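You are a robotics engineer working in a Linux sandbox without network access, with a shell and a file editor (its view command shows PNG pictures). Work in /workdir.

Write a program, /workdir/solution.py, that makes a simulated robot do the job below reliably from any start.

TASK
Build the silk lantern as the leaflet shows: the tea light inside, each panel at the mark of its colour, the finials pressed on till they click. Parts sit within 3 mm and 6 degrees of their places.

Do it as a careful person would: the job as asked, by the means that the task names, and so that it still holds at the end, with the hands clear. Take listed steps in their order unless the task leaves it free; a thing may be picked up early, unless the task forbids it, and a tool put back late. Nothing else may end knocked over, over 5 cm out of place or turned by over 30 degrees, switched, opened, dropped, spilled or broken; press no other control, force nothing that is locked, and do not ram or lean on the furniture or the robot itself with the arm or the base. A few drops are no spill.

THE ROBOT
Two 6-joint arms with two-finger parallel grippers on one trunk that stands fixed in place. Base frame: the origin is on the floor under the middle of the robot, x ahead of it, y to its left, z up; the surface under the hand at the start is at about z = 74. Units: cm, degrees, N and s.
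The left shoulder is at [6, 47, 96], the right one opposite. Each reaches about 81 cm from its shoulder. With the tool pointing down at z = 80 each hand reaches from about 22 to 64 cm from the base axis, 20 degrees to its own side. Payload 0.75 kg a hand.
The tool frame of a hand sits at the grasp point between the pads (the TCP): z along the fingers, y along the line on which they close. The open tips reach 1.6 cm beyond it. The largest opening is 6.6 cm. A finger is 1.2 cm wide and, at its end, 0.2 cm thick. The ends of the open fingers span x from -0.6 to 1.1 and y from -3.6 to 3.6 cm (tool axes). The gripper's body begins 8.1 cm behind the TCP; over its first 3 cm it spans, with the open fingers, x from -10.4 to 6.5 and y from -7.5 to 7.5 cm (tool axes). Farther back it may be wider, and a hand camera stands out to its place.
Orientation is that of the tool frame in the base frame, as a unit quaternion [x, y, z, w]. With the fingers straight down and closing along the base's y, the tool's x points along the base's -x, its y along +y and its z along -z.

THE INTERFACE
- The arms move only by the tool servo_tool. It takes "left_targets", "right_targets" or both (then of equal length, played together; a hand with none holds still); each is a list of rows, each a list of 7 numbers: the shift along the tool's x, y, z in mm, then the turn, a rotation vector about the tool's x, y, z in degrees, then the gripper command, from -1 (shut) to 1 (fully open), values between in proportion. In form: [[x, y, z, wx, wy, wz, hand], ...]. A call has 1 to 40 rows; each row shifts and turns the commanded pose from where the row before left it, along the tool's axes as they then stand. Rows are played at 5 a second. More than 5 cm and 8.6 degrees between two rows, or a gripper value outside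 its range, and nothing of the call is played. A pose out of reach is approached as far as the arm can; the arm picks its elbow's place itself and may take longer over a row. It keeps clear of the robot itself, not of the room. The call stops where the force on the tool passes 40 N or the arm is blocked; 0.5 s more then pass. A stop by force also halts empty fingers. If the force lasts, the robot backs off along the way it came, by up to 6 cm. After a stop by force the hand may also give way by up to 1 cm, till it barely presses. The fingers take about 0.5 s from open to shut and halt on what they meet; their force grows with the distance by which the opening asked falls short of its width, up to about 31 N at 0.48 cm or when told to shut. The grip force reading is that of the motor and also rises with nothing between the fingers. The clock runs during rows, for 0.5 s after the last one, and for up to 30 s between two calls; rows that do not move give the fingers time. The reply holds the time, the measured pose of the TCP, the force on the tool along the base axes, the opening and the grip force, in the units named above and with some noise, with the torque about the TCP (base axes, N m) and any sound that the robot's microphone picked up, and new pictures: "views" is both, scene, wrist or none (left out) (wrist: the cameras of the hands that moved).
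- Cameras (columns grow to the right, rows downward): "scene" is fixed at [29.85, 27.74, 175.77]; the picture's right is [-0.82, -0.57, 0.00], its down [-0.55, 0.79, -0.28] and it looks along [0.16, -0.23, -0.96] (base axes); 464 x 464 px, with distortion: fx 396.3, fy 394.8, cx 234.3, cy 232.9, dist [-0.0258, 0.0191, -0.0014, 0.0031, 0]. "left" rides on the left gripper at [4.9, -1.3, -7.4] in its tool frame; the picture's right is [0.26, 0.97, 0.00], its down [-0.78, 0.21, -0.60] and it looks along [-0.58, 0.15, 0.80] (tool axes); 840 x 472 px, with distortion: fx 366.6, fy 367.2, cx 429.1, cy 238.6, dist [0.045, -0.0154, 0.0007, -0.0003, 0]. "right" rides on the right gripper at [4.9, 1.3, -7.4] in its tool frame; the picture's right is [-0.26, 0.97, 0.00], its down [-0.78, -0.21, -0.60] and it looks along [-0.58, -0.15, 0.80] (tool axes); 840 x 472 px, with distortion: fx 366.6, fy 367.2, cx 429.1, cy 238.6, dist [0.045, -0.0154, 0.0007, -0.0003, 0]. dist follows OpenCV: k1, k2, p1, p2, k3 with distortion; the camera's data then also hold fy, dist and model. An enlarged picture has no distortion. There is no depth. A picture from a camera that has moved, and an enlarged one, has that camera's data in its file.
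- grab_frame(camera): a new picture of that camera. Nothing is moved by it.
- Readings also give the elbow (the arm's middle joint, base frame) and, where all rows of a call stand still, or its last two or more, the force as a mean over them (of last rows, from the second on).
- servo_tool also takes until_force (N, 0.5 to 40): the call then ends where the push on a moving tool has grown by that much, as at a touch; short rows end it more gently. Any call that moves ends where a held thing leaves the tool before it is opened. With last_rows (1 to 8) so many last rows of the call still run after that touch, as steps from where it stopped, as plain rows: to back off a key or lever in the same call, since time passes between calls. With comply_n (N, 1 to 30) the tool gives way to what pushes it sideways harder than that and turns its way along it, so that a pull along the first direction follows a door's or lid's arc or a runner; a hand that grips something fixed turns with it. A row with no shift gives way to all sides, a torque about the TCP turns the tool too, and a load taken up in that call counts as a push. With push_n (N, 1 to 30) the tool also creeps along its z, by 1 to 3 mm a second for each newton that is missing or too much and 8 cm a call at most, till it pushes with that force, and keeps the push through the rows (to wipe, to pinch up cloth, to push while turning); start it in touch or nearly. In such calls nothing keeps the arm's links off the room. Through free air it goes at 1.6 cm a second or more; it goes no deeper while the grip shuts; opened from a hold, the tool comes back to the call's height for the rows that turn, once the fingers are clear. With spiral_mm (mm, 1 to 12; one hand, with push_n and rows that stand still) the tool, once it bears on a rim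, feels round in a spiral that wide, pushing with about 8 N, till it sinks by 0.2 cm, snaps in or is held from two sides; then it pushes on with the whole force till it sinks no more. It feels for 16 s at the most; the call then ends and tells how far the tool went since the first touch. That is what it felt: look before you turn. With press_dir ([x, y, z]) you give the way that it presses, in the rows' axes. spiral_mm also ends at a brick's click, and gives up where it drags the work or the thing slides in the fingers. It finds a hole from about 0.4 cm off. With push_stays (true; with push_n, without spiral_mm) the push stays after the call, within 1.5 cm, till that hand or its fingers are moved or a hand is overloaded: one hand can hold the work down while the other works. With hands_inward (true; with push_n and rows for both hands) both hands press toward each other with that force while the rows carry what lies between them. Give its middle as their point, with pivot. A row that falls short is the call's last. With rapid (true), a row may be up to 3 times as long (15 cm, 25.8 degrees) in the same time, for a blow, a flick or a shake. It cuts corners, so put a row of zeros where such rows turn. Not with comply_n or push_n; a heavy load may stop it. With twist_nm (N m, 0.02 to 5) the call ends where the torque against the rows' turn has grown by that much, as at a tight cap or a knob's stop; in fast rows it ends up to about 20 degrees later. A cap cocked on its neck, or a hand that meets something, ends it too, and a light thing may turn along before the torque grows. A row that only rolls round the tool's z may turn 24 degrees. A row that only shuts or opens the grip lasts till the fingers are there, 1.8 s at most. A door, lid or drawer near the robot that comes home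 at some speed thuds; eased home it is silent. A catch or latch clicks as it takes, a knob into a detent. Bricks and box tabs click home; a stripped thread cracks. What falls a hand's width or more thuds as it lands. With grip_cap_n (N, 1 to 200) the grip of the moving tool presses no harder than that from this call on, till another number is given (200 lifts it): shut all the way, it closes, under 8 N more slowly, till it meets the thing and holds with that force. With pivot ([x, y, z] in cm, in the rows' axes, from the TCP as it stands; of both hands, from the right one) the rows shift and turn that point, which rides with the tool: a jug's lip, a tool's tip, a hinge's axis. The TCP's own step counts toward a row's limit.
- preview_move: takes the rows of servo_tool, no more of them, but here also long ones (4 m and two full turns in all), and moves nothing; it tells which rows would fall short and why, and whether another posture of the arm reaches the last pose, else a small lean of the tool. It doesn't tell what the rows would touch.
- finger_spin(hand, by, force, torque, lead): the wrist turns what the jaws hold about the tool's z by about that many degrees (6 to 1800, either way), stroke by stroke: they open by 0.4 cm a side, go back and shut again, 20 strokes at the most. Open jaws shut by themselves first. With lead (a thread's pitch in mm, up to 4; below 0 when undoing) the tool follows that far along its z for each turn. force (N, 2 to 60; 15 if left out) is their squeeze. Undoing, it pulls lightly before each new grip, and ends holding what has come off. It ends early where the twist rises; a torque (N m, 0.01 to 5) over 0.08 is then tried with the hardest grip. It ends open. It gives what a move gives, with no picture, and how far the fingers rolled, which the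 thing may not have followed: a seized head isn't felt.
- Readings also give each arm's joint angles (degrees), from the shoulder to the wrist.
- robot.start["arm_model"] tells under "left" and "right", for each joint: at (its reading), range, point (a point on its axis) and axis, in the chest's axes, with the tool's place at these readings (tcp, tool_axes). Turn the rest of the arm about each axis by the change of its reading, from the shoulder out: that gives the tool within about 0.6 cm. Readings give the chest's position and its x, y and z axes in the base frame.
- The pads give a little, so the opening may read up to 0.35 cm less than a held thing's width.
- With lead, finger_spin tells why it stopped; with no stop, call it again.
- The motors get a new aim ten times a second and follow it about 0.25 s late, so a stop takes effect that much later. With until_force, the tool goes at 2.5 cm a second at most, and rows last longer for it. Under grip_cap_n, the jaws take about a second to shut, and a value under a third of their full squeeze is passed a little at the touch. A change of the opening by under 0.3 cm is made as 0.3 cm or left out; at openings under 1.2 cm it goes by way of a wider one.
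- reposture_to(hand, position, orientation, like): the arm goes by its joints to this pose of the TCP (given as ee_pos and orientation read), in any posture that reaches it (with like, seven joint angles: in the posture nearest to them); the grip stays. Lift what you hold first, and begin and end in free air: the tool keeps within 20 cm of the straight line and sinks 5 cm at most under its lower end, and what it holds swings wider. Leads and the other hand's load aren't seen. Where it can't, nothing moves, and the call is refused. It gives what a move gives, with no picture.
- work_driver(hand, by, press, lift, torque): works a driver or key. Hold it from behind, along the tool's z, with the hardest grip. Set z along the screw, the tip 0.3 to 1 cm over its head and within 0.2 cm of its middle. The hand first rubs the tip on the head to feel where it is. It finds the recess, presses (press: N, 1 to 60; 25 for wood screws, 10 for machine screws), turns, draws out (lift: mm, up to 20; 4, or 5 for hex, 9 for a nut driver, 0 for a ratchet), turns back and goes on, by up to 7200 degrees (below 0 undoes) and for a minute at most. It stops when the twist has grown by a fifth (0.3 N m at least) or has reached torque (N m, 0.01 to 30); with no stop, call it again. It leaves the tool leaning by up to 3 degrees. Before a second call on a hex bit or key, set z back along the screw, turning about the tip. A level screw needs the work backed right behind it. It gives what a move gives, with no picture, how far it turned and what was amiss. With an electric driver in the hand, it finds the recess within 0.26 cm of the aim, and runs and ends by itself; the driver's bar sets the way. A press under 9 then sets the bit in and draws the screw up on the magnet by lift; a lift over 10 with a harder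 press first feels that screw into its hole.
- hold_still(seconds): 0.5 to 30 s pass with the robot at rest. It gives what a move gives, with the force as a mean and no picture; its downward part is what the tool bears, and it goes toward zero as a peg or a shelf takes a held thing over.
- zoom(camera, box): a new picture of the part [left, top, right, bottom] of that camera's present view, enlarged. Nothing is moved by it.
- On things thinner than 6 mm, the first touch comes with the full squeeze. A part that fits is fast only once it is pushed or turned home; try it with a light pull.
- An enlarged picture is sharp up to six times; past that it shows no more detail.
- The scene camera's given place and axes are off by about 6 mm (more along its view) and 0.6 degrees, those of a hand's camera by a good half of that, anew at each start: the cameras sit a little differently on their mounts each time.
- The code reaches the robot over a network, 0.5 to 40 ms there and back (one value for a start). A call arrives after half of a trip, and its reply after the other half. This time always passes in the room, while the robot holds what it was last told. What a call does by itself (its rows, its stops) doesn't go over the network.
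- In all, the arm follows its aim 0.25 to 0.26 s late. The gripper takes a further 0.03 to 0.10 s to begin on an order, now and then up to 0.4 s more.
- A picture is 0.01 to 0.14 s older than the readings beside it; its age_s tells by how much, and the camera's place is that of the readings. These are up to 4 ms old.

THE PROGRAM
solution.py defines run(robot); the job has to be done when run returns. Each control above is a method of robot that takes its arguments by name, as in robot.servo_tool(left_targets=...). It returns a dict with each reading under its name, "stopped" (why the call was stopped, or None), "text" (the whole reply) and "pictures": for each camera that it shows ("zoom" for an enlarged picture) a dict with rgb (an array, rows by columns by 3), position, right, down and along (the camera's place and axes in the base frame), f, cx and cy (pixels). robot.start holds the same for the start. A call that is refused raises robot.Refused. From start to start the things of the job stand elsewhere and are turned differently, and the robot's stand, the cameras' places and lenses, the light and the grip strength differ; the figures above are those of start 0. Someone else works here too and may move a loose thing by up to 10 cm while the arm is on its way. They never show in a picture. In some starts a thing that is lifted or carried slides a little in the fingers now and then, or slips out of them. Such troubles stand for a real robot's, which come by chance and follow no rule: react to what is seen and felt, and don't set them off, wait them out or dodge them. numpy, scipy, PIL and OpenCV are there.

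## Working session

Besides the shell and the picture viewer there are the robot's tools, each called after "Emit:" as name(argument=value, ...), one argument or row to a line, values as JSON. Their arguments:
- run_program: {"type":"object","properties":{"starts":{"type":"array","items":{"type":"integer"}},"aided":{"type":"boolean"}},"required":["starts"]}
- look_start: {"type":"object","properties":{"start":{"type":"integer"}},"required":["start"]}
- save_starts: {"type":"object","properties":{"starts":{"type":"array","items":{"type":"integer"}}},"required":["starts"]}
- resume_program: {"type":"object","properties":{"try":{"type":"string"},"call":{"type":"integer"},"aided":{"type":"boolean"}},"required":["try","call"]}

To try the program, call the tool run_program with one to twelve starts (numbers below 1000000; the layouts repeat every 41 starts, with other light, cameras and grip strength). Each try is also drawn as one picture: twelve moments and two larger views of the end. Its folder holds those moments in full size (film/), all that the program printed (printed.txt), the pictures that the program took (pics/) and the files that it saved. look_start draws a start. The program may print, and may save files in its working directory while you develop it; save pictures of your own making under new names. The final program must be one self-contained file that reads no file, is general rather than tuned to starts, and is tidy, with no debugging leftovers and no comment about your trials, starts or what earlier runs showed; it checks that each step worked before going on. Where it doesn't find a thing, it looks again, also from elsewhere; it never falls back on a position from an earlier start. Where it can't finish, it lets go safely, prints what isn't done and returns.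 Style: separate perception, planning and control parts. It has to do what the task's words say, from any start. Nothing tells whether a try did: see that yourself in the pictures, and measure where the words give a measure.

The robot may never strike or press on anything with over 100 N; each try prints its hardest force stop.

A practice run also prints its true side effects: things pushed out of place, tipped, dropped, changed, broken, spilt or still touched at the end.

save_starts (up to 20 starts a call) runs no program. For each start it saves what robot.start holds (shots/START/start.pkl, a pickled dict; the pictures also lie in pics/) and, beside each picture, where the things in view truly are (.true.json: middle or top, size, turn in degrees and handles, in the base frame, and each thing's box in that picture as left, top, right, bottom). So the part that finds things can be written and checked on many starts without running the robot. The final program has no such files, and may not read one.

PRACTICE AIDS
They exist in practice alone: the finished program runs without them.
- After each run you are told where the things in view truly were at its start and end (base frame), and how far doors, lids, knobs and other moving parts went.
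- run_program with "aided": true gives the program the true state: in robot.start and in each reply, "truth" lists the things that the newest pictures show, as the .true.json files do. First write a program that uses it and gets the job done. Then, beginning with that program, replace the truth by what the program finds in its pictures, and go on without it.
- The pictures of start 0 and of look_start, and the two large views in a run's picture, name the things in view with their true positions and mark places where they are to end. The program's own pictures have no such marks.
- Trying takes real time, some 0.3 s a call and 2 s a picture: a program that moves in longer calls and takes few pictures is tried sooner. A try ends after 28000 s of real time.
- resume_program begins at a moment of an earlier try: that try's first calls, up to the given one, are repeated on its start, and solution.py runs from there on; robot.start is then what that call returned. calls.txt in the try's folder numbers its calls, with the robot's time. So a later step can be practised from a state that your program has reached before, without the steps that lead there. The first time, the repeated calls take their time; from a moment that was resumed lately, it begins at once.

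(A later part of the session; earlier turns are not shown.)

View /workdir/tmp/sheet0.png

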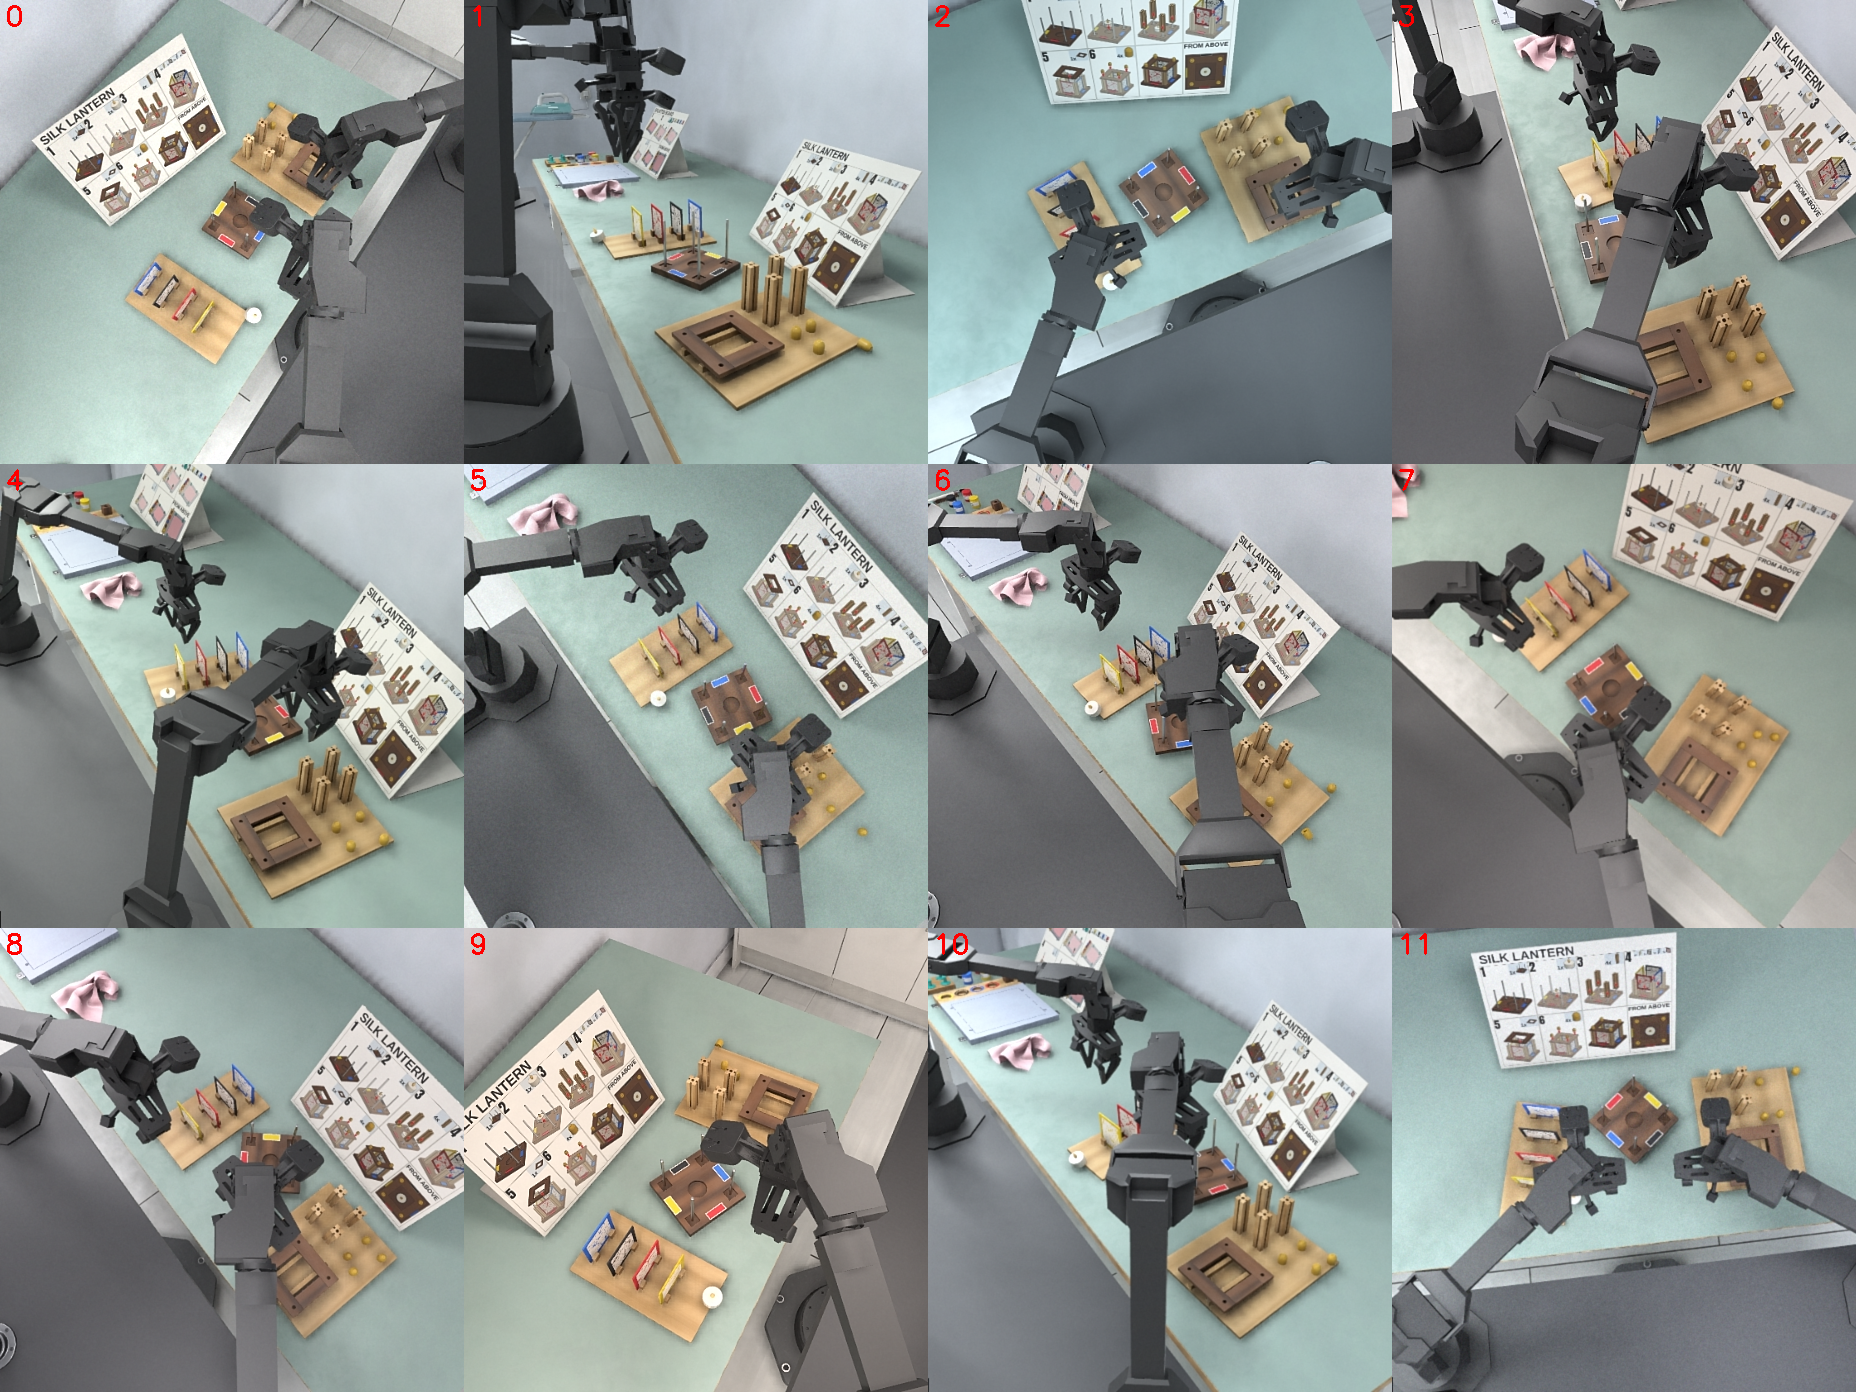

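```bash
cd /workdir; cat > tmp/tr.py <<'E'
import json,pickle,sys
for s in range(41):
    T={}
    for c in ['scene','left','right']:
        for t in json.load(open(f'shots/{s}/pics/000_{c}.true.json'))['things']:
            T[(t['name'],tuple(t['centre']))]=t
    d=pickle.load(open(f'shots/{s}/start.pkl','rb'))
    print('---',s,'chest',d['chest position'],'L',d['left_ee_pos'],'R',d['right_ee_pos'], 'sh',d['arm_model']['left']['point'][1],d['arm_model']['right']['point'][1])
    def f(t): return f"({t['centre'][0]},{t['centre'][1]},{t['centre'][2]}) y{t['yaw']:.0f}"+(f" t{t['tilt']}" if t['tilt'] else '')
    names=[]
    for (n,_),t in T.items():
        if n not in names: names.append(n)
    print(' | '.join(n.split()[0 if 'silk' in n else -1]+': '+' '.join(f(t) for (m,_),t in T.items() if m==n) for n in names))
E
python3 tmp/tr.py | head -50
```

```text
--- 0 chest [0.01, -0.01, 96.01] L [27.85, 8.23, 107.26] R [33.24, -12.18, 98.77] sh [6.0, 47.0, 0.0] [6.0, -47.0, 0.0]
base: (47.6,-0.8,80.3) y-178 | post: (50.7,-18.0,79.5) y-92 (57.2,-18.2,79.5) y-92 (50.5,-24.0,79.5) y-92 (57.0,-24.2,79.5) y-92 | light: (30.7,17.6,76.4) y99 t18 | red: (45.8,25.4,79.3) y-89 t2 | blue: (56.8,25.6,79.3) y-89 t2 | black: (51.3,25.5,79.3) y-89 t2 | yellow: (40.3,25.3,79.3) y-89 t2 | frame: (39.1,-25.1,76.4) y-92 | finial: (52.0,-28.4,75.8) y79 (56.6,-29.9,75.8) y88 (52.6,-35.8,75.8) y-164 (60.7,-35.8,74.9) y-90 t90 | board: (45.9,-25.3,75.2) y-92
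--- 1 chest [-0.01, -0.02, 95.99] L [33.56, 11.24, 100.88] R [26.88, -10.83, 107.67] sh [6.0, 47.0, 0.0] [6.0, -47.0, 0.0]
base: (46.9,1.7,80.3) y-154 | post: (48.5,-19.7,79.5) y-80 (54.8,-18.5,79.5) y-80 (49.5,-25.6,79.5) y-80 (55.9,-24.4,79.5) y-80 | light: (29.7,29.4,76.4) y164 t19 | red: (44.9,22.5,79.3) y-90 t2 | blue: (55.9,22.5,79.3) y-90 t2 | black: (50.4,22.5,79.3) y-90 t2 | yellow: (39.4,22.5,79.3) y-90 t2 | frame: (38.7,-29.1,76.4) y-80 | finial: (51.0,-31.1,75.8) y100 (54.8,-30.3,75.8) y-107 (51.9,-36.0,75.8) y100 (60.2,-38.0,74.9) y9 t90 | board: (45.0,22.5,75.3) y-90
--- 2 chest [-0.0, -0.02, 95.99] L [36.11, 21.07, 98.64] R [32.78, -13.42, 105.62] sh [6.0, 47.0, 0.0] [6.0, -47.0, 0.0]
base: (46.8,5.8,80.3) y14 | post: (47.3,-11.4,79.5) y-89 (53.8,-11.3,79.5) y-89 (47.4,-17.4,79.5) y-89 (53.9,-17.3,79.5) y-89 | light: (32.4,24.2,76.7) y-149 | red: (46.0,25.7,79.3) y-83 t2 | blue: (56.9,27.1,79.3) y-83 t2 | black: (51.5,26.4,79.3) y-83 t2 | yellow: (40.6,25.0,79.3) y-83 t2 | frame: (36.1,-19.0,76.4) y-89 | finial: (48.0,-23.1,75.8) y91 (55.9,-21.0,75.8) y38 (53.9,-28.0,75.8) y91 | board: (46.1,25.7,75.3) y-83 | board: (42.9,-18.9,75.2) y-89
--- 3 chest [0.03, 0.01, 96.01] L [33.85, 24.59, 99.75] R [34.7, -7.02, 103.56] sh [6.0, 47.0, 0.0] [6.0, -47.0, 0.0]
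base: (33.4,12.6,80.3) y87 | post: (44.5,-8.0,79.5) y-90 (51.0,-8.0,79.5) y-90 (44.5,-14.0,79.5) y-90 (51.0,-14.0,79.5) y-90 | light: (29.8,25.3,76.7) y8 | red: (41.8,33.2,79.3) y-82 t2 | blue: (52.7,34.6,79.3) y-82 t2 | black: (47.2,33.9,79.3) y-82 t2 | yellow: (36.3,32.4,79.3) y-82 t2 | frame: (33.2,-15.5,76.4) y-90 | finial: (45.8,-17.8,75.8) y-111 (50.8,-19.7,75.8) y90 (46.1,-23.6,75.8) y-103 (50.0,-28.0,75.0) y157 | board: (41.9,33.2,75.3) y-82
--- 4 chest [-0.0, -0.0, 96.01] L [38.77, 15.71, 95.82] R [44.8, -26.41, 98.77] sh [6.0, 47.0, 0.0] [6.0, -47.0, 0.0]
base: (50.4,-2.0,80.3) y92 | post: (48.2,-23.8,79.5) y-92 (54.7,-24.0,79.5) y-92 (48.1,-29.8,79.5) y-92 (54.6,-30.0,79.5) y-92 | light: (35.0,16.5,76.7) y-141 | red: (46.2,20.1,79.3) y-100 t2 | blue: (57.1,18.3,79.3) y-100 t2 | black: (51.7,19.2,79.3) y-100 t2 | yellow: (40.8,21.0,79.3) y-100 t2 | frame: (36.7,-31.0,76.4) y-92 | finial: (48.4,-35.5,75.8) y88 (54.2,-35.7,75.8) y88 (48.2,-40.5,75.8) y88 (54.9,-42.4,75.8) y32 | board: (46.4,20.1,75.3) y-100
--- 5 chest [0.01, 0.02, 96.01] L [39.28, 34.8, 102.22] R [34.93, -5.35, 99.62] sh [6.0, 47.0, 0.0] [6.0, -47.0, 0.0]
base: (44.1,13.0,80.3) y78 | post: (46.3,-3.1,79.5) y-89 (52.7,-2.9,79.5) y-89 (46.4,-9.1,79.5) y-89 (52.9,-8.9,79.5) y-89 | light: (30.8,24.5,76.4) y82 t22 | red: (40.3,32.8,79.3) y-92 t2 | blue: (51.3,32.5,79.3) y-92 t2 | black: (45.8,32.7,79.3) y-92 t2 | yellow: (34.8,33.0,79.3) y-92 t2 | frame: (35.1,-10.9,76.4) y-89 | finial: (45.8,-13.7,75.8) y-118 (50.4,-13.0,75.8) y-43 (47.2,-19.8,75.8) y91 (49.8,-28.0,75.0) y-123 | board: (41.9,-10.7,75.2) y-89
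--- 6 chest [0.03, -0.0, 95.99] L [35.2, 22.64, 104.71] R [33.39, -11.74, 105.01] sh [6.0, 47.0, 0.0] [6.0, -47.0, 0.0]
base: (45.2,5.6,80.3) y-119 | post: (48.9,-12.0,79.5) y-90 (55.4,-12.0,79.5) y-90 (48.9,-18.0,79.5) y-90 (55.4,-18.0,79.5) y-90 | light: (30.5,22.9,76.5) y-156 t24 | red: (45.3,26.7,79.3) y-90 t2 | blue: (56.3,26.7,79.3) y-90 t2 | black: (50.8,26.7,79.3) y-90 t2 | yellow: (39.8,26.6,79.3) y-90 t2 | frame: (37.6,-19.4,76.4) y-90 | finial: (46.8,-23.2,75.8) y49 (53.2,-22.8,75.8) y-98 (47.6,-33.2,74.9) y155 t125 (60.4,-29.8,75.0) y-53 | board: (45.4,26.7,75.3) y-90
--- 7 chest [-0.02, -0.01, 96.0] L [37.52, 18.44, 97.98] R [33.08, -12.57, 102.36] sh [6.0, 47.0, 0.0] [6.0, -47.0, 0.0]
base: (44.9,0.0,80.3) y170 | post: (52.6,-18.2,79.5) y-83 (59.1,-17.5,79.5) y-83 (53.3,-24.2,79.5) y-83 (59.8,-23.4,79.5) y-83 | light: (37.2,27.3,76.5) y80 t25 | red: (51.4,21.0,79.3) y-96 t2 | blue: (62.4,19.9,79.3) y-96 t2 | black: (56.9,20.5,79.3) y-96 t2 | yellow: (46.0,21.5,79.3) y-96 t2 | frame: (42.3,-27.0,76.4) y-83 | finial: (54.5,-29.8,75.8) y97 (58.6,-31.0,75.8) y26 (52.9,-34.1,75.8) y142 (60.8,-34.1,75.8) y97 | board: (51.6,21.0,75.3) y-96
--- 8 chest [0.01, 0.01, 96.0] L [27.51, 9.27, 107.94] R [32.38, -14.35, 104.61] sh [6.0, 47.0, 0.0] [6.0, -47.0, 0.0]
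base: (49.1,-1.8,80.3) y-132 | post: (47.7,-18.4,79.5) y-90 (54.2,-18.5,79.5) y-90 (47.7,-24.4,79.5) y-90 (54.2,-24.5,79.5) y-90 | light: (32.1,23.7,76.7) y98 | red: (44.9,17.5,79.3) y-90 t2 | blue: (55.9,17.5,79.3) y-90 t2 | black: (50.4,17.5,79.3) y-90 t2 | yellow: (39.4,17.5,79.3) y-90 t2 | frame: (36.4,-25.9,76.4) y-90 | finial: (48.2,-30.1,75.8) y90 (54.0,-30.2,75.8) y90 (46.9,-33.4,75.8) y-166 (54.0,-35.2,75.8) y90 | board: (43.2,-25.9,75.2) y-90
--- 9 chest [-0.01, 0.0, 95.99] L [31.32, 16.47, 108.59] R [42.25, -76.41, 100.88] sh [6.0, 47.0, 0.0] [6.0, -47.0, 0.0]
base: (49.9,5.9,80.3) y-115 | post: (55.0,-13.6,79.5) y-87 (61.5,-13.3,79.5) y-87 (55.2,-19.6,79.5) y-87 (61.7,-19.3,79.5) y-87 | light: (36.4,24.8,76.7) y162 | red: (49.8,26.1,79.3) y-91 t2 | blue: (60.8,25.9,79.3) y-91 t2 | black: (55.3,26.0,79.3) y-91 t2 | yellow: (44.3,26.2,79.3) y-91 t2 | frame: (44.0,-21.6,76.4) y-87 | finial: (56.0,-25.2,75.8) y93 (60.1,-26.9,75.8) y-87 (64.6,-33.2,74.9) y3 t88 | board: (50.0,26.1,75.3) y-91
--- 10 chest [-0.03, 0.01, 96.0] L [36.23, 20.94, 100.86] R [33.48, -11.44, 102.75] sh [6.0, 47.0, 0.0] [6.0, -47.0, 0.0]
base: (53.6,4.0,80.3) y-8 | post: (49.3,-14.2,79.5) y-84 (55.8,-13.6,79.5) y-84 (49.9,-20.2,79.5) y-84 (56.4,-19.6,79.5) y-84 | light: (30.7,24.8,76.4) y79 t20 | red: (45.8,25.1,79.3) y-83 t2 | blue: (56.7,26.4,79.3) y-83 t2 | black: (51.3,25.8,79.3) y-83 t2 | yellow: (40.4,24.5,79.3) y-83 t2 | frame: (38.8,-22.8,76.4) y-84 | finial: (51.0,-25.8,75.8) y96 (56.7,-25.3,75.8) y96 (54.7,-31.5,75.8) y139 (59.1,-31.4,75.8) y113 | board: (46.0,25.2,75.3) y-83
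--- 11 chest [0.0, -0.02, 96.01] L [32.75, 13.61, 105.41] R [33.73, -10.67, 99.84] sh [6.0, 47.0, 0.0] [6.0, -47.0, 0.0]
base: (52.4,1.5,80.3) y130 | post: (51.9,-17.4,79.5) y-90 (58.4,-17.3,79.5) y-90 (52.0,-23.4,79.5) y-90 (58.5,-23.3,79.5) y-90 | light: (36.0,17.3,76.4) y143 t19 | red: (45.0,24.3,79.3) y-103 t2 | blue: (55.8,21.8,79.3) y-103 t2 | black: (50.4,23.0,79.3) y-103 t2 | yellow: (39.7,25.5,79.3) y-103 t2 | frame: (40.7,-24.9,76.4) y-90 | finial: (49.7,-28.8,75.8) y64 (58.3,-29.0,75.8) y90 (49.9,-32.6,75.8) y-132 (60.2,-38.4,75.0) y68 | board: (47.5,-24.9,75.2) y-90
--- 12 chest [0.01, 0.02, 96.0] L [34.42, 8.21, 99.14] R [36.84, -19.92, 103.07] sh [6.0, 47.0, 0.0] [6.0, -47.0, 0.0]
base: (50.0,-2.4,80.3) y-85 | post: (54.9,-21.5,79.5) y-95 (61.4,-22.0,79.5) y-95 (54.4,-27.5,79.5) y-95 (60.9,-28.0,79.5) y-95 | light: (37.1,23.6,76.7) y-63 | red: (50.3,16.3,79.3) y-92 t2 | blue: (61.3,15.9,79.3) y-92 t2 | black: (55.8,16.1,79.3) y-92 t2 | yellow: (44.8,16.4,79.3) y-92 t2 | frame: (43.0,-28.0,76.4) y-95 | finial: (54.4,-33.2,75.8) y85 (60.2,-33.7,75.8) y85 (52.1,-36.3,75.8) y-108 (61.7,-43.3,75.0) y-21 | board: (50.4,16.2,75.3) y-92
--- 13 chest [-0.01, -0.02, 95.99] L [41.7, 27.58, 100.58] R [34.66, -7.02, 98.35] sh [6.0, 47.0, 0.0] [6.0, -47.0, 0.0]
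base: (38.9,9.3,80.3) y28 | post: (46.7,-10.2,79.5) y-87 (53.2,-9.8,79.5) y-87 (47.1,-16.1,79.5) y-87 (53.6,-15.8,79.5) y-87 | light: (35.7,35.6,76.7) y-99 | red: (46.4,33.9,79.3) y-99 t2 | blue: (57.3,32.1,79.3) y-99 t2 | black: (51.8,33.0,79.3) y-99 t2 | yellow: (41.0,34.7,79.3) y-99 t2 | frame: (35.9,-18.3,76.4) y-87 | finial: (47.9,-21.8,75.8) y93 (53.7,-21.5,75.8) y93 (48.2,-26.8,75.8) y93 (56.9,-26.8,75.8) y120 | board: (42.7,-17.9,75.2) y-87
--- 14 chest [0.01, -0.0, 96.02] L [26.93, 10.86, 106.75] R [32.59, -13.94, 105.73] sh [6.0, 47.0, 0.0] [6.0, -47.0, 0.0]
base: (48.3,1.2,80.3) y-4 | post: (55.0,-17.2,79.5) y-93 (61.5,-17.6,79.5) y-93 (54.7,-23.2,79.5) y-93 (61.2,-23.5,79.5) y-93 | light: (36.7,17.1,76.7) y-52 | red: (49.9,19.5,79.3) y-85 t2 | blue: (60.9,20.4,79.3) y-85 t2 | black: (55.4,19.9,79.3) y-85 t2 | yellow: (44.4,19.0,79.3) y-85 t2 | frame: (43.3,-24.1,76.4) y-93 | finial: (54.9,-28.9,75.8) y87 (60.7,-29.2,75.8) y87 (56.1,-33.1,75.8) y172 (60.4,-34.2,75.8) y87 | board: (50.1,-24.5,75.2) y-93
--- 15 chest [-0.0, 0.01, 96.01] L [27.71, 8.62, 108.23] R [31.49, -16.18, 104.91] sh [6.0, 47.0, 0.0] [6.0, -47.0, 0.0]
base: (46.9,0.9,80.3) y23 | post: (49.5,-17.0,79.5) y-87 (56.0,-16.7,79.5) y-87 (49.8,-23.0,79.5) y-87 (56.3,-22.6,79.5) y-87 | light: (35.6,28.3,76.7) y172 | red: (46.7,23.7,79.3) y-88 t2 | blue: (57.6,24.1,79.3) y-88 t2 | black: (52.1,23.9,79.3) y-88 t2 | yellow: (41.2,23.5,79.3) y-88 t2 | frame: (38.6,-25.0,76.4) y-87 | finial: (48.3,-28.3,75.8) y3 (57.8,-31.3,75.8) y-103 (54.9,-37.0,74.9) y170 t90 (58.5,-36.8,74.9) y19 t90 | board: (45.3,-24.7,75.2) y-87
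--- 16 chest [0.01, 0.01, 96.0] L [32.87, 13.27, 104.69] R [34.33, -69.67, 100.9] sh [6.0, 47.0, 0.0] [6.0, -47.0, 0.0]
base: (47.7,7.3,80.3) y-144 | post: (50.3,-14.4,79.5) y-95 (56.7,-14.9,79.5) y-95 (49.8,-20.4,79.5) y-95 (56.3,-20.9,79.5) y-95 | light: (38.0,36.5,76.3) y8 t16 | red: (44.9,27.5,79.3) y-90 t2 | blue: (55.9,27.5,79.3) y-90 t2 | black: (50.4,27.5,79.3) y-90 t2 | yellow: (39.4,27.5,79.3) y-90 t2 | frame: (38.4,-21.0,76.4) y-95 | finial: (49.8,-26.1,75.8) y85 (56.0,-28.0,75.8) y-153 (49.5,-33.0,75.8) y85 (58.2,-32.9,75.8) y130 | board: (45.0,27.5,75.3) y-90
--- 17 chest [-0.01, 0.01, 96.0] L [31.68, 15.85, 103.62] R [27.14, -10.21, 107.42] sh [6.0, 47.0, 0.0] [6.0, -47.0, 0.0]
base: (45.1,0.0,80.3) y106 | post: (47.3,-17.8,79.5) y-90 (53.8,-17.8,79.5) y-90 (47.3,-23.8,79.5) y-90 (53.8,-23.8,79.5) y-90 | light: (31.4,18.9,76.7) y-40 | red: (45.5,21.6,79.3) y-105 t2 | blue: (56.1,18.8,79.3) y-105 t2 | black: (50.8,20.2,79.3) y-105 t2 | yellow: (40.2,23.0,79.3) y-105 t2 | frame: (36.0,-25.2,76.4) y-90 | finial: (50.5,-28.4,75.8) y-177 (55.2,-31.0,75.8) y-91 (52.5,-38.3,75.0) y-153 (53.6,-34.5,75.8) y90 | board: (45.6,21.6,75.3) y-105
--- 18 chest [0.0, 0.0, 96.01] L [33.84, 10.42, 102.28] R [39.49, -13.75, 95.86] sh [6.0, 47.0, 0.0] [6.0, -47.0, 0.0]
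base: (49.9,-0.2,80.3) y15 | post: (46.6,-16.0,79.5) y-85 (53.1,-15.5,79.5) y-85 (47.1,-22.0,79.5) y-85 (53.6,-21.5,79.5) y-85 | light: (37.7,31.3,76.7) y-58 | red: (46.4,23.2,79.3) y-100 t2 | blue: (57.2,21.3,79.3) y-100 t2 | black: (51.8,22.2,79.3) y-100 t2 | yellow: (41.0,24.1,79.3) y-100 t2 | frame: (36.0,-24.4,76.4) y-85 | finial: (50.7,-29.9,75.8) y51 (55.7,-27.1,75.8) y180 (43.8,-38.4,75.0) y-6 | board: (42.7,-23.9,75.2) y-85 | board: (46.5,23.2,75.3) y-100
--- 19 chest [0.0, 0.01, 96.0] L [32.39, 14.31, 101.39] R [33.85, -10.39, 101.55] sh [6.0, 47.0, 0.0] [6.0, -47.0, 0.0]
base: (51.7,3.3,80.3) y-63 | post: (49.6,-14.7,79.5) y-91 (56.1,-14.8,79.5) y-91 (49.5,-20.7,79.5) y-91 (56.0,-20.8,79.5) y-91 | light: (35.0,25.1,76.7) y96 | red: (45.7,25.7,79.3) y-77 t2 | blue: (56.4,28.2,79.3) y-77 t2 | black: (51.0,26.9,79.3) y-77 t2 | yellow: (40.3,24.4,79.3) y-77 t2 | frame: (38.1,-21.9,76.4) y-91 | finial: (51.5,-27.2,75.8) y22 (55.6,-26.5,75.8) y89 (46.5,-31.1,75.8) y9 (55.9,-30.3,75.8) y-159 | board: (44.9,-22.1,75.2) y-91
--- 20 chest [0.01, -0.01, 95.99] L [33.44, 11.68, 101.66] R [32.89, -71.63, 105.8] sh [6.0, 47.0, 0.0] [6.0, -47.0, 0.0]
base: (46.8,2.7,80.3) y31 | post: (50.3,-15.6,79.5) y-97 (56.7,-16.4,79.5) y-97 (49.5,-21.6,79.5) y-97 (56.0,-22.4,79.5) y-97 | light: (34.8,20.2,76.7) y138 | red: (46.2,25.2,79.3) y-81 t2 | blue: (57.0,26.9,79.3) y-81 t2 | black: (51.6,26.1,79.3) y-81 t2 | yellow: (40.7,24.4,79.3) y-81 t2 | frame: (38.1,-21.7,76.4) y-97 | finial: (49.3,-27.3,75.8) y83 (53.9,-32.0,75.8) y-106 (48.8,-37.7,75.0) y-139 (54.1,-38.4,75.0) y107 | board: (46.3,25.3,75.3) y-81
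--- 21 chest [0.0, -0.01, 96.0] L [41.1, 27.9, 101.13] R [33.43, -11.71, 102.03] sh [6.0, 47.0, 0.0] [6.0, -47.0, 0.0]
base: (40.4,4.5,80.3) y-176 | post: (47.4,-9.9,79.5) y-87 (53.9,-9.6,79.5) y-87 (47.7,-15.9,79.5) y-87 (54.2,-15.6,79.5) y-87 | red: (46.4,31.7,79.3) y-88 t2 | blue: (57.4,32.0,79.3) y-88 t2 | black: (51.9,31.9,79.3) y-88 t2 | yellow: (40.9,31.5,79.3) y-88 t2 | frame: (36.5,-18.0,76.4) y-87 | finial: (48.5,-21.6,75.8) y93 (56.6,-22.0,75.8) y6 (47.8,-27.2,75.8) y13 (54.5,-26.3,75.8) y93 | board: (46.5,31.7,75.3) y-88 | board: (43.3,-17.6,75.2) y-87
--- 22 chest [0.01, -0.01, 96.0] L [34.11, 28.8, 100.8] R [34.45, -8.19, 102.73] sh [6.0, 47.0, 0.0] [6.0, -47.0, 0.0]
base: (44.1,11.6,80.3) y103 | post: (48.8,-5.9,79.5) y-89 (55.3,-5.8,79.5) y-89 (48.9,-11.9,79.5) y-89 (55.4,-11.8,79.5) y-89 | light: (34.8,27.3,76.7) y-136 | red: (46.7,35.3,79.3) y-84 t2 | blue: (57.6,36.4,79.3) y-84 t2 | black: (52.2,35.8,79.3) y-84 t2 | yellow: (41.2,34.7,79.3) y-84 t2 | frame: (37.6,-13.5,76.4) y-89 | finial: (49.5,-17.5,75.8) y91 (55.3,-17.5,75.8) y91 (47.1,-23.9,75.8) y155 (52.4,-23.2,75.8) y59 | board: (46.8,35.3,75.3) y-84
--- 23 chest [-0.0, -0.01, 95.99] L [31.47, 16.33, 103.83] R [42.03, -76.31, 98.48] sh [6.0, 47.0, 0.0] [6.0, -47.0, 0.0]
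base: (42.9,5.6,80.3) y-20 | post: (54.6,-13.9,79.5) y-97 (61.0,-14.8,79.5) y-97 (53.8,-19.9,79.5) y-97 (60.3,-20.7,79.5) y-97 | light: (38.6,30.8,76.7) y-1 | red: (50.9,27.0,79.3) y-95 t2 | blue: (61.8,26.1,79.3) y-95 t2 | black: (56.4,26.5,79.3) y-95 t2 | yellow: (45.4,27.4,79.3) y-95 t2 | frame: (42.4,-20.0,76.4) y-97 | board: (51.0,26.9,75.3) y-95
--- 24 chest [-0.0, 0.02, 96.01] L [34.71, 23.32, 104.33] R [35.93, -67.19, 94.56] sh [6.0, 47.0, 0.0] [6.0, -47.0, 0.0]
base: (54.5,9.4,80.3) y-137 | post: (54.5,-8.0,79.5) y-90 (61.0,-8.0,79.5) y-90 (54.5,-14.0,79.5) y-90 (61.0,-14.0,79.5) y-90 | light: (35.0,32.8,76.5) y114 t25 | red: (50.4,32.7,79.3) y-107 t2 | blue: (60.9,29.4,79.3) y-107 t2 | black: (55.7,31.1,79.3) y-107 t2 | yellow: (45.2,34.3,79.3) y-107 t2 | frame: (43.2,-15.5,76.4) y-90 | finial: (55.0,-19.7,75.8) y90 (63.4,-21.3,75.8) y-166 (54.4,-28.9,74.9) y177 t90 (62.9,-28.7,74.9) y-160 t90 | board: (50.6,32.6,75.3) y-107
```

```bash
cd /workdir; cat > tmp/tr2.py <<'E'
import json,pickle,sys
import numpy as np
for s in range(41):
    T={}
    for c in ['scene','left','right']:
        for t in json.load(open(f'shots/{s}/pics/000_{c}.true.json'))['things']:
            T[(t['name'],tuple(t['centre']))]=t
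    d=pickle.load(open(f'shots/{s}/start.pkl','rb'))
    g=lambda n:[t for (m,_),t in T.items() if n in m]
    f=lambda t:f"({t['centre'][0]:.0f},{t['centre'][1]:.0f},y{t['yaw']:.0f}"+(f",t{t['tilt']})" if t['tilt']>3 else ')')
    print(s,'base',*map(f,g('lantern base')),'light',*map(f,g('light')),'red',*map(f,g('red')),'frame',*map(f,g('frame')),'fin',[ (t['centre'][2],t['tilt']) for t in g('finial') if t['centre'][2]<75.7 or t['tilt']], len(g('finial')),'R',np.round(d['right_ee_pos']).tolist(),'L',np.round(d['left_ee_pos']).tolist(), set((t['name'],tuple(t['size'])) for t in T.values() if not any(k in t['name'] for k in ['finial','panel','post','frame','base','light'])))
E
python3 tmp/tr2.py
```

```text
0 base (48,-1,y-178) light (31,18,y99,t18) red (46,25,y-89) frame (39,-25,y-92) fin [(74.9, 90)] 4 R [33.0, -12.0, 99.0] L [28.0, 8.0, 107.0] set()
1 base (47,2,y-154) light (30,29,y164,t19) red (45,22,y-90) frame (39,-29,y-80) fin [(74.9, 90)] 4 R [27.0, -11.0, 108.0] L [34.0, 11.0, 101.0] set()
2 base (47,6,y14) light (32,24,y-149) red (46,26,y-83) frame (36,-19,y-89) fin [] 3 R [33.0, -13.0, 106.0] L [36.0, 21.0, 99.0] set()
3 base (33,13,y87) light (30,25,y8) red (42,33,y-82) frame (33,-16,y-90) fin [(75.0, 0)] 4 R [35.0, -7.0, 104.0] L [34.0, 25.0, 100.0] set()
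4 base (50,-2,y92) light (35,16,y-141) red (46,20,y-100) frame (37,-31,y-92) fin [] 4 R [45.0, -26.0, 99.0] L [39.0, 16.0, 96.0] set()
5 base (44,13,y78) light (31,24,y82,t22) red (40,33,y-92) frame (35,-11,y-89) fin [(75.0, 0)] 4 R [35.0, -5.0, 100.0] L [39.0, 35.0, 102.0] set()
6 base (45,6,y-119) light (30,23,y-156,t24) red (45,27,y-90) frame (38,-19,y-90) fin [(74.9, 125), (75.0, 0)] 4 R [33.0, -12.0, 105.0] L [35.0, 23.0, 105.0] set()
7 base (45,0,y170) light (37,27,y80,t25) red (51,21,y-96) frame (42,-27,y-83) fin [] 4 R [33.0, -13.0, 102.0] L [38.0, 18.0, 98.0] set()
8 base (49,-2,y-132) light (32,24,y98) red (45,18,y-90) frame (36,-26,y-90) fin [] 4 R [32.0, -14.0, 105.0] L [28.0, 9.0, 108.0] set()
9 base (50,6,y-115) light (36,25,y162) red (50,26,y-91) frame (44,-22,y-87) fin [(74.9, 88)] 3 R [42.0, -76.0, 101.0] L [31.0, 16.0, 109.0] set()
10 base (54,4,y-8) light (31,25,y79,t20) red (46,25,y-83) frame (39,-23,y-84) fin [] 4 R [33.0, -11.0, 103.0] L [36.0, 21.0, 101.0] set()
11 base (52,2,y130) light (36,17,y143,t19) red (45,24,y-103) frame (41,-25,y-90) fin [(75.0, 0)] 4 R [34.0, -11.0, 100.0] L [33.0, 14.0, 105.0] set()
12 base (50,-2,y-85) light (37,24,y-63) red (50,16,y-92) frame (43,-28,y-95) fin [(75.0, 0)] 4 R [37.0, -20.0, 103.0] L [34.0, 8.0, 99.0] set()
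13 base (39,9,y28) light (36,36,y-99) red (46,34,y-99) frame (36,-18,y-87) fin [] 4 R [35.0, -7.0, 98.0] L [42.0, 28.0, 101.0] set()
14 base (48,1,y-4) light (37,17,y-52) red (50,20,y-85) frame (43,-24,y-93) fin [] 4 R [33.0, -14.0, 106.0] L [27.0, 11.0, 107.0] set()
15 base (47,1,y23) light (36,28,y172) red (47,24,y-88) frame (39,-25,y-87) fin [(74.9, 90), (74.9, 90)] 4 R [31.0, -16.0, 105.0] L [28.0, 9.0, 108.0] set()
16 base (48,7,y-144) light (38,36,y8,t16) red (45,28,y-90) frame (38,-21,y-95) fin [] 4 R [34.0, -70.0, 101.0] L [33.0, 13.0, 105.0] set()
17 base (45,0,y106) light (31,19,y-40) red (46,22,y-105) frame (36,-25,y-90) fin [(75.0, 0)] 4 R [27.0, -10.0, 107.0] L [32.0, 16.0, 104.0] set()
18 base (50,-0,y15) light (38,31,y-58) red (46,23,y-100) frame (36,-24,y-85) fin [(75.0, 0)] 3 R [39.0, -14.0, 96.0] L [34.0, 10.0, 102.0] set()
19 base (52,3,y-63) light (35,25,y96) red (46,26,y-77) frame (38,-22,y-91) fin [] 4 R [34.0, -10.0, 102.0] L [32.0, 14.0, 101.0] set()
20 base (47,3,y31) light (35,20,y138) red (46,25,y-81) frame (38,-22,y-97) fin [(75.0, 0), (75.0, 0)] 4 R [33.0, -72.0, 106.0] L [33.0, 12.0, 102.0] set()
21 base (40,4,y-176) light red (46,32,y-88) frame (36,-18,y-87) fin [] 4 R [33.0, -12.0, 102.0] L [41.0, 28.0, 101.0] set()
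22 base (44,12,y103) light (35,27,y-136) red (47,35,y-84) frame (38,-14,y-89) fin [] 4 R [34.0, -8.0, 103.0] L [34.0, 29.0, 101.0] set()
23 base (43,6,y-20) light (39,31,y-1) red (51,27,y-95) frame (42,-20,y-97) fin [] 0 R [42.0, -76.0, 98.0] L [31.0, 16.0, 104.0] set()
24 base (54,9,y-137) light (35,33,y114,t25) red (50,33,y-107) frame (43,-16,y-90) fin [(74.9, 90), (74.9, 90)] 4 R [36.0, -67.0, 95.0] L [35.0, 23.0, 104.0] set()
25 base (48,12,y97) light (28,34,y-125) red (41,32,y-88) frame (34,-11,y-96) fin [] 4 R [34.0, -9.0, 103.0] L [38.0, 25.0, 104.0] set()
26 base (38,2,y103) light (29,16,y26) red (40,21,y-86) frame (34,-25,y-95) fin [] 4 R [37.0, -19.0, 101.0] L [32.0, 14.0, 101.0] set()
27 base (54,11,y-77) light (35,37,y99,t15) red (51,33,y-78) frame (43,-13,y-101) fin [] 4 R [36.0, -67.0, 101.0] L [46.0, 35.0, 102.0] set()
28 base (41,2,y132) light (28,24,y-123) red (41,22,y-89) frame (35,-25,y-89) fin [(75.0, 0)] 4 R [38.0, -17.0, 99.0] L [33.0, 13.0, 102.0] set()
29 base (47,9,y-119) light (28,40,y167,t18) red (41,31,y-89) frame (33,-16,y-90) fin [(74.9, 90)] 4 R [35.0, -8.0, 98.0] L [46.0, 36.0, 103.0] set()
30 base (45,-1,y123) light (32,36,y-91) red (46,20,y-96) frame (38,-26,y-90) fin [(75.0, 0)] 4 R [32.0, -15.0, 103.0] L [32.0, 15.0, 103.0] set()
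31 base (48,11,y92) light (34,32,y-20) red (47,33,y-79) frame (36,-10,y-92) fin [(75.0, 0), (75.0, 0)] 4 R [34.0, -9.0, 104.0] L [42.0, 37.0, 100.0] set()
32 base (38,10,y83) light (34,25,y5) red (46,30,y-83) frame (37,-17,y-86) fin [(75.0, 0)] 4 R [28.0, -8.0, 107.0] L [32.0, 16.0, 106.0] set()
33 base (48,-3,y-73) light (39,16,y-152) red (51,17,y-98) frame (42,-27,y-94) fin [(75.0, 0), (74.9, 90)] 4 R [30.0, -74.0, 99.0] L [39.0, 16.0, 96.0] set()
34 base (44,2,y-174) light (35,21,y-127,t20) red (51,26,y-100) frame (43,-28,y-86) fin [] 4 R [33.0, -11.0, 102.0] L [33.0, 13.0, 100.0] set()
35 base (44,-2,y-168) light (29,24,y-120) red (41,20,y-86) frame (34,-28,y-96) fin [(75.0, 0)] 4 R [40.0, -25.0, 102.0] L [33.0, 13.0, 102.0] set()
36 base (44,12,y4) light (40,31,y106) red (50,30,y-83) frame (45,-13,y-94) fin [(75.0, 0)] 4 R [36.0, -67.0, 103.0] L [30.0, 19.0, 109.0] set()
37 base (57,-4,y-117) light (45,23,y-11) red (56,17,y-98) frame (46,-29,y-91) fin [(75.0, 0), (75.0, 0)] 4 R [44.0, -28.0, 101.0] L [33.0, 13.0, 102.0] set()
38 base (54,13,y-1) light (43,39,y102) red (52,32,y-91) frame (43,-13,y-96) fin [(75.0, 0), (75.0, 0)] 4 R [37.0, -66.0, 104.0] L [43.0, 31.0, 100.0] set()
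39 base (57,11,y84) light (37,34,y85) red (51,30,y-85) frame (41,-15,y-96) fin [(75.0, 0)] 4 R [33.0, -12.0, 102.0] L [43.0, 31.0, 104.0] set()
40 base (56,-3,y-2) light (36,18,y-3,t20) red (51,20,y-76) frame (41,-24,y-92) fin [] 4 R [31.0, -74.0, 106.0] L [33.0, 13.0, 102.0] set()
```

```bash
cd /workdir; cat > solution.py <<'E'
import numpy as np, cv2, pickle
def run(robot):
    s=robot.start
    z=robot.zoom(camera='scene',box=[20,20,240,240])
    print(z['text'])
    print({k:v for k,v in z['pictures']['zoom'].items() if k!='rgb'}, z['pictures']['zoom']['rgb'].shape)
    z=robot.zoom(camera='scene',box=[30,100,150,220])
    z=robot.zoom(camera='scene',box=[110,30,230,150])
    z=robot.zoom(camera='right',box=[460,330,700,470])
    print({k:v for k,v in z['pictures']['zoom'].items() if k!='rgb'}, z['pictures']['zoom']['rgb'].shape)
    z=robot.zoom(camera='right',box=[320,220,500,390])
    z=robot.zoom(camera='right',box=[490,30,780,320])
    z=robot.zoom(camera='left',box=[430,80,640,360])
    z=robot.zoom(camera='left',box=[140,290,440,470])
    print(dir(robot))
E
```

```text
(no output)
```

Emit:
run_program(
  starts=[0],
  aided=true,
)

```text
start 0: the program ran to its end; ended at 0 s after 8 calls; force stops 0; side effects: none; picture: runs/004_start0/film.png
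truly, at the start (base frame, cm): lantern base middle [47.6, -0.8, 80.3], turned -178.0 degrees; grooved post middle [50.7, -18.0, 79.5], turned -92.0 degrees; grooved post middle [57.2, -18.2, 79.5], turned -92.0 degrees; grooved post middle [50.5, -24.0, 79.5], turned -92.0 degrees; grooved post middle [57.0, -24.2, 79.5], turned -92.0 degrees; battery tea light middle [30.7, 17.6, 76.4], turned 99.0 degrees; red silk panel middle [45.8, 25.4, 79.3], turned -89.0 degrees; blue silk panel middle [56.8, 25.6, 79.3], turned -89.0 degrees; black silk panel middle [51.3, 25.5, 79.3], turned -89.0 degrees; yellow silk panel middle [40.3, 25.3, 79.3], turned -89.0 degrees; lantern top frame middle [39.1, -25.1, 76.4], turned -92.0 degrees; gold finial middle [52.0, -28.4, 75.8], turned 79.0 degrees; gold finial middle [56.6, -29.9, 75.8], turned 88.0 degrees; gold finial middle [52.6, -35.8, 75.8], turned -164.0 degrees; gold finial middle [60.7, -35.8, 74.9], turned -90.0 degrees; post board middle [45.9, -25.3, 75.2], turned -92.0 degrees
truly, at the end (base frame, cm): lantern base middle [47.6, -0.8, 80.3], turned -178.0 degrees; grooved post middle [50.7, -18.0, 79.5], turned -92.0 degrees; grooved post middle [57.2, -18.2, 79.5], turned -92.0 degrees; grooved post middle [50.5, -24.0, 79.5], turned -92.0 degrees; grooved post middle [57.0, -24.2, 79.5], turned -92.0 degrees; battery tea light middle [30.7, 17.6, 76.4], turned 99.0 degrees; red silk panel middle [45.8, 25.4, 79.3], turned -89.0 degrees; blue silk panel middle [56.8, 25.6, 79.3], turned -89.0 degrees; black silk panel middle [51.3, 25.5, 79.3], turned -89.0 degrees; yellow silk panel middle [40.3, 25.3, 79.3], turned -89.0 degrees; lantern top frame middle [39.1, -25.1, 76.4], turned -92.0 degrees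; gold finial middle [52.0, -28.4, 75.8], turned 79.0 degrees; gold finial middle [56.6, -29.9, 75.8], turned 88.0 degrees; gold finial middle [52.6, -35.8, 75.8], turned -164.0 degrees; gold finial middle [60.7, -35.8, 74.9], turned -90.0 degrees; post board middle [45.9, -25.3, 75.2], turned -92.0 degrees
2.08 times; it has an f, cx and cy of its own
{'position': array([ 29.85,  27.74, 175.77]), 'right': array([-0.8185, -0.5745,  0.    ]), 'down': array([-0.5516,  0.7858, -0.2798]), 'along': array([ 0.1608, -0.229 , -0.96  ]), 'f': 824.5, 'cx': 452.0, 'cy': 448.5, 'age_s': 0.083} (464, 464, 3)
{'position': array([ 28.45, -10.82, 106.16]), 'right': array([ 0.2548,  0.9669, -0.0109]), 'down': array([ 0.7799, -0.1988,  0.5936]), 'along': array([ 0.5718, -0.1597, -0.8047]), 'f': 1260.2, 'cx': -88.6, 'cy': -306.8, 'age_s': 0.041} (475, 840, 3)
['Refused', '__class__', '__delattr__', '__dict__', '__dir__', '__doc__', '__eq__', '__firstlineno__', '__format__', '__ge__', '__getattr__', '__getattribute__', '__getstate__', '__gt__', '__hash__', '__init__', '__init_subclass__', '__le__', '__lt__', '__module__', '__ne__', '__new__', '__reduce__', '__reduce_ex__', '__repr__', '__setattr__', '__sizeof__', '__static_attributes__', '__str__', '__subclasshook__', '__weakref__', '_answer', '_n', 'start']
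```

```bash
cd /workdir; ls -R runs/004_start0; cat runs/004_start0/calls.txt; cat runs/004_start0/printed.txt | head
```

```text
runs/004_start0:
calls.txt
film
film.png
pics
printed.txt
solution.py

runs/004_start0/film:
00_0s.png
01_0s.png
02_0s.png
03_0s.png
04_0s.png
05_0s.png
06_0s.png
07_0s.png
08_0s.png
09_0s.png
10_0s.png
11_0s.png

runs/004_start0/pics:
000_left.json
000_left.png
000_right.json
000_right.png
000_scene.json
000_scene.png
001_zoom.json
001_zoom.png
002_zoom.json
002_zoom.png
003_zoom.json
003_zoom.png
004_zoom.json
004_zoom.png
005_zoom.json
005_zoom.png
006_zoom.json
006_zoom.png
007_zoom.json
007_zoom.png
008_zoom.json
008_zoom.png
1 0.1 s zoom
2 0.1 s zoom
3 0.1 s zoom
4 0.2 s zoom
5 0.2 s zoom
6 0.3 s zoom
7 0.3 s zoom
8 0.3 s zoom
2.08 times; it has an f, cx and cy of its own
{'position': array([ 29.85,  27.74, 175.77]), 'right': array([-0.8185, -0.5745,  0.    ]), 'down': array([-0.5516,  0.7858, -0.2798]), 'along': array([ 0.1608, -0.229 , -0.96  ]), 'f': 824.5, 'cx': 452.0, 'cy': 448.5, 'age_s': 0.083} (464, 464, 3)
{'position': array([ 28.45, -10.82, 106.16]), 'right': array([ 0.2548,  0.9669, -0.0109]), 'down': array([ 0.7799, -0.1988,  0.5936]), 'along': array([ 0.5718, -0.1597, -0.8047]), 'f': 1260.2, 'cx': -88.6, 'cy': -306.8, 'age_s': 0.041} (475, 840, 3)
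['Refused', '__class__', '__delattr__', '__dict__', '__dir__', '__doc__', '__eq__', '__firstlineno__', '__format__', '__ge__', '__getattr__', '__getattribute__', '__getstate__', '__gt__', '__hash__', '__init__', '__init_subclass__', '__le__', '__lt__', '__module__', '__ne__', '__new__', '__reduce__', '__reduce_ex__', '__repr__', '__setattr__', '__sizeof__', '__static_attributes__', '__str__', '__subclasshook__', '__weakref__', '_answer', '_n', 'start']
```

View /workdir/runs/004_start0/film.png

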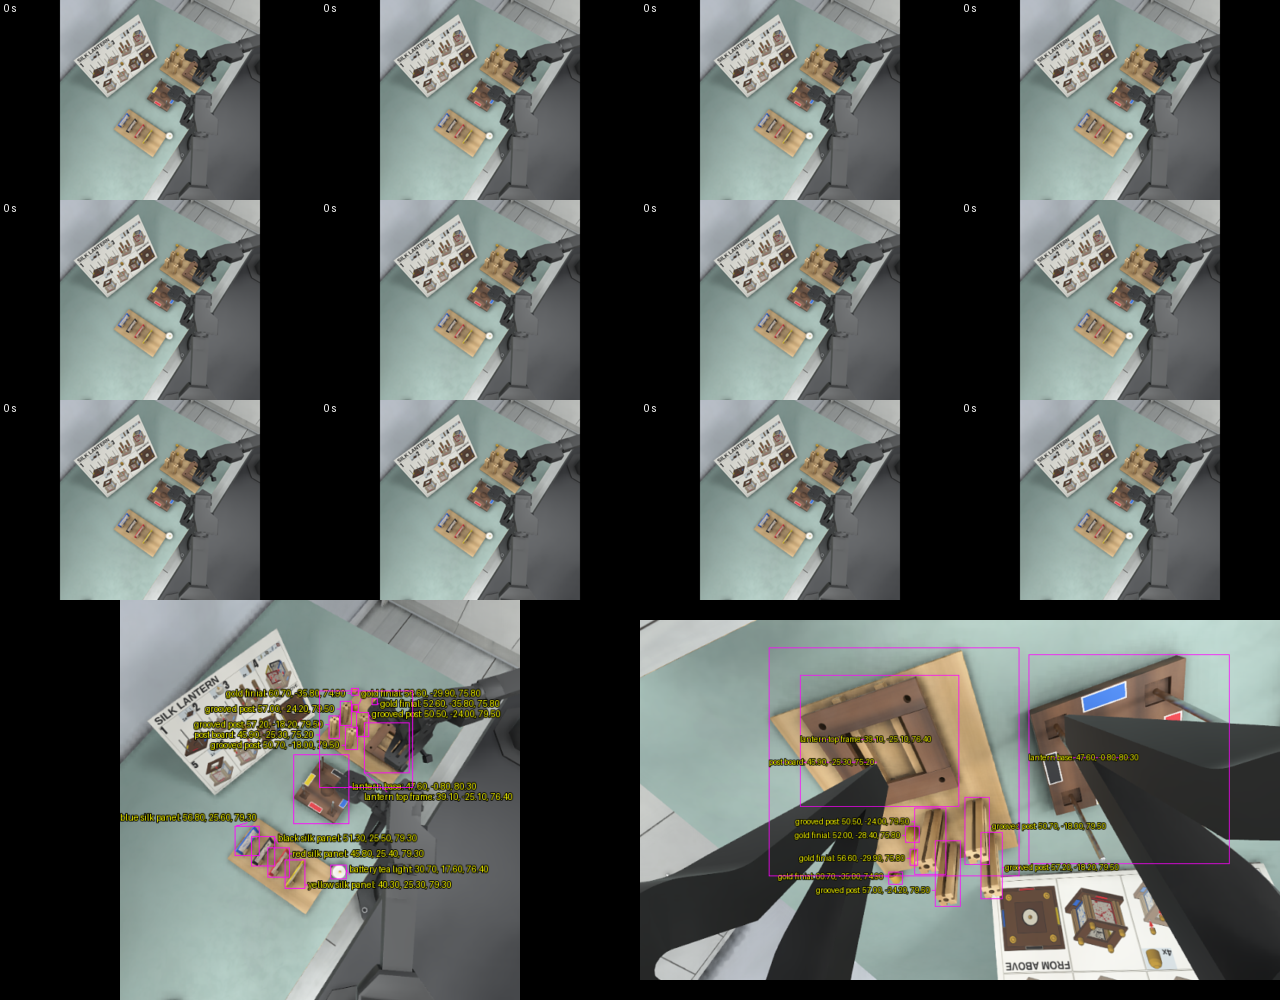

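```bash
cd /workdir; cat > tmp/mont.py <<'E'
import sys,cv2,numpy as np
def mont(files,out,cols,w=None):
    ims=[cv2.imread(f) if isinstance(f,str) else f for f in files]
    if w: ims=[cv2.resize(i,(w,int(i.shape[0]*w/i.shape[1])),interpolation=cv2.INTER_AREA if w<i.shape[1] else cv2.INTER_CUBIC) for i in ims]
    H=max(i.shape[0] for i in ims);W=max(i.shape[1] for i in ims)
    rows=(len(ims)+cols-1)//cols
    M=np.zeros((rows*H,cols*W,3),np.uint8)
    for k,i in enumerate(ims):
        M[(k//cols)*H:(k//cols)*H+i.shape[0],(k%cols)*W:(k%cols)*W+i.shape[1]]=i
        if isinstance(files[k],str): cv2.putText(M,files[k].split('/')[-1][:-4],((k%cols)*W+3,(k//cols)*H+14),0,0.5,(0,0,255),1)
    cv2.imwrite(out,M)
if __name__=='__main__':
    mont(sys.argv[4:],sys.argv[1],int(sys.argv[2]),int(sys.argv[3]) or None)
E
P=runs/004_start0/pics; python3 tmp/mont.py tmp/a.png 2 0 $P/002_zoom.png $P/003_zoom.png;  python3 tmp/mont.py tmp/b.png 2 0 $P/004_zoom.png $P/008_zoom.png $P/005_zoom.png $P/006_zoom.png  $P/007_zoom.png
```

```text
(no output)
```

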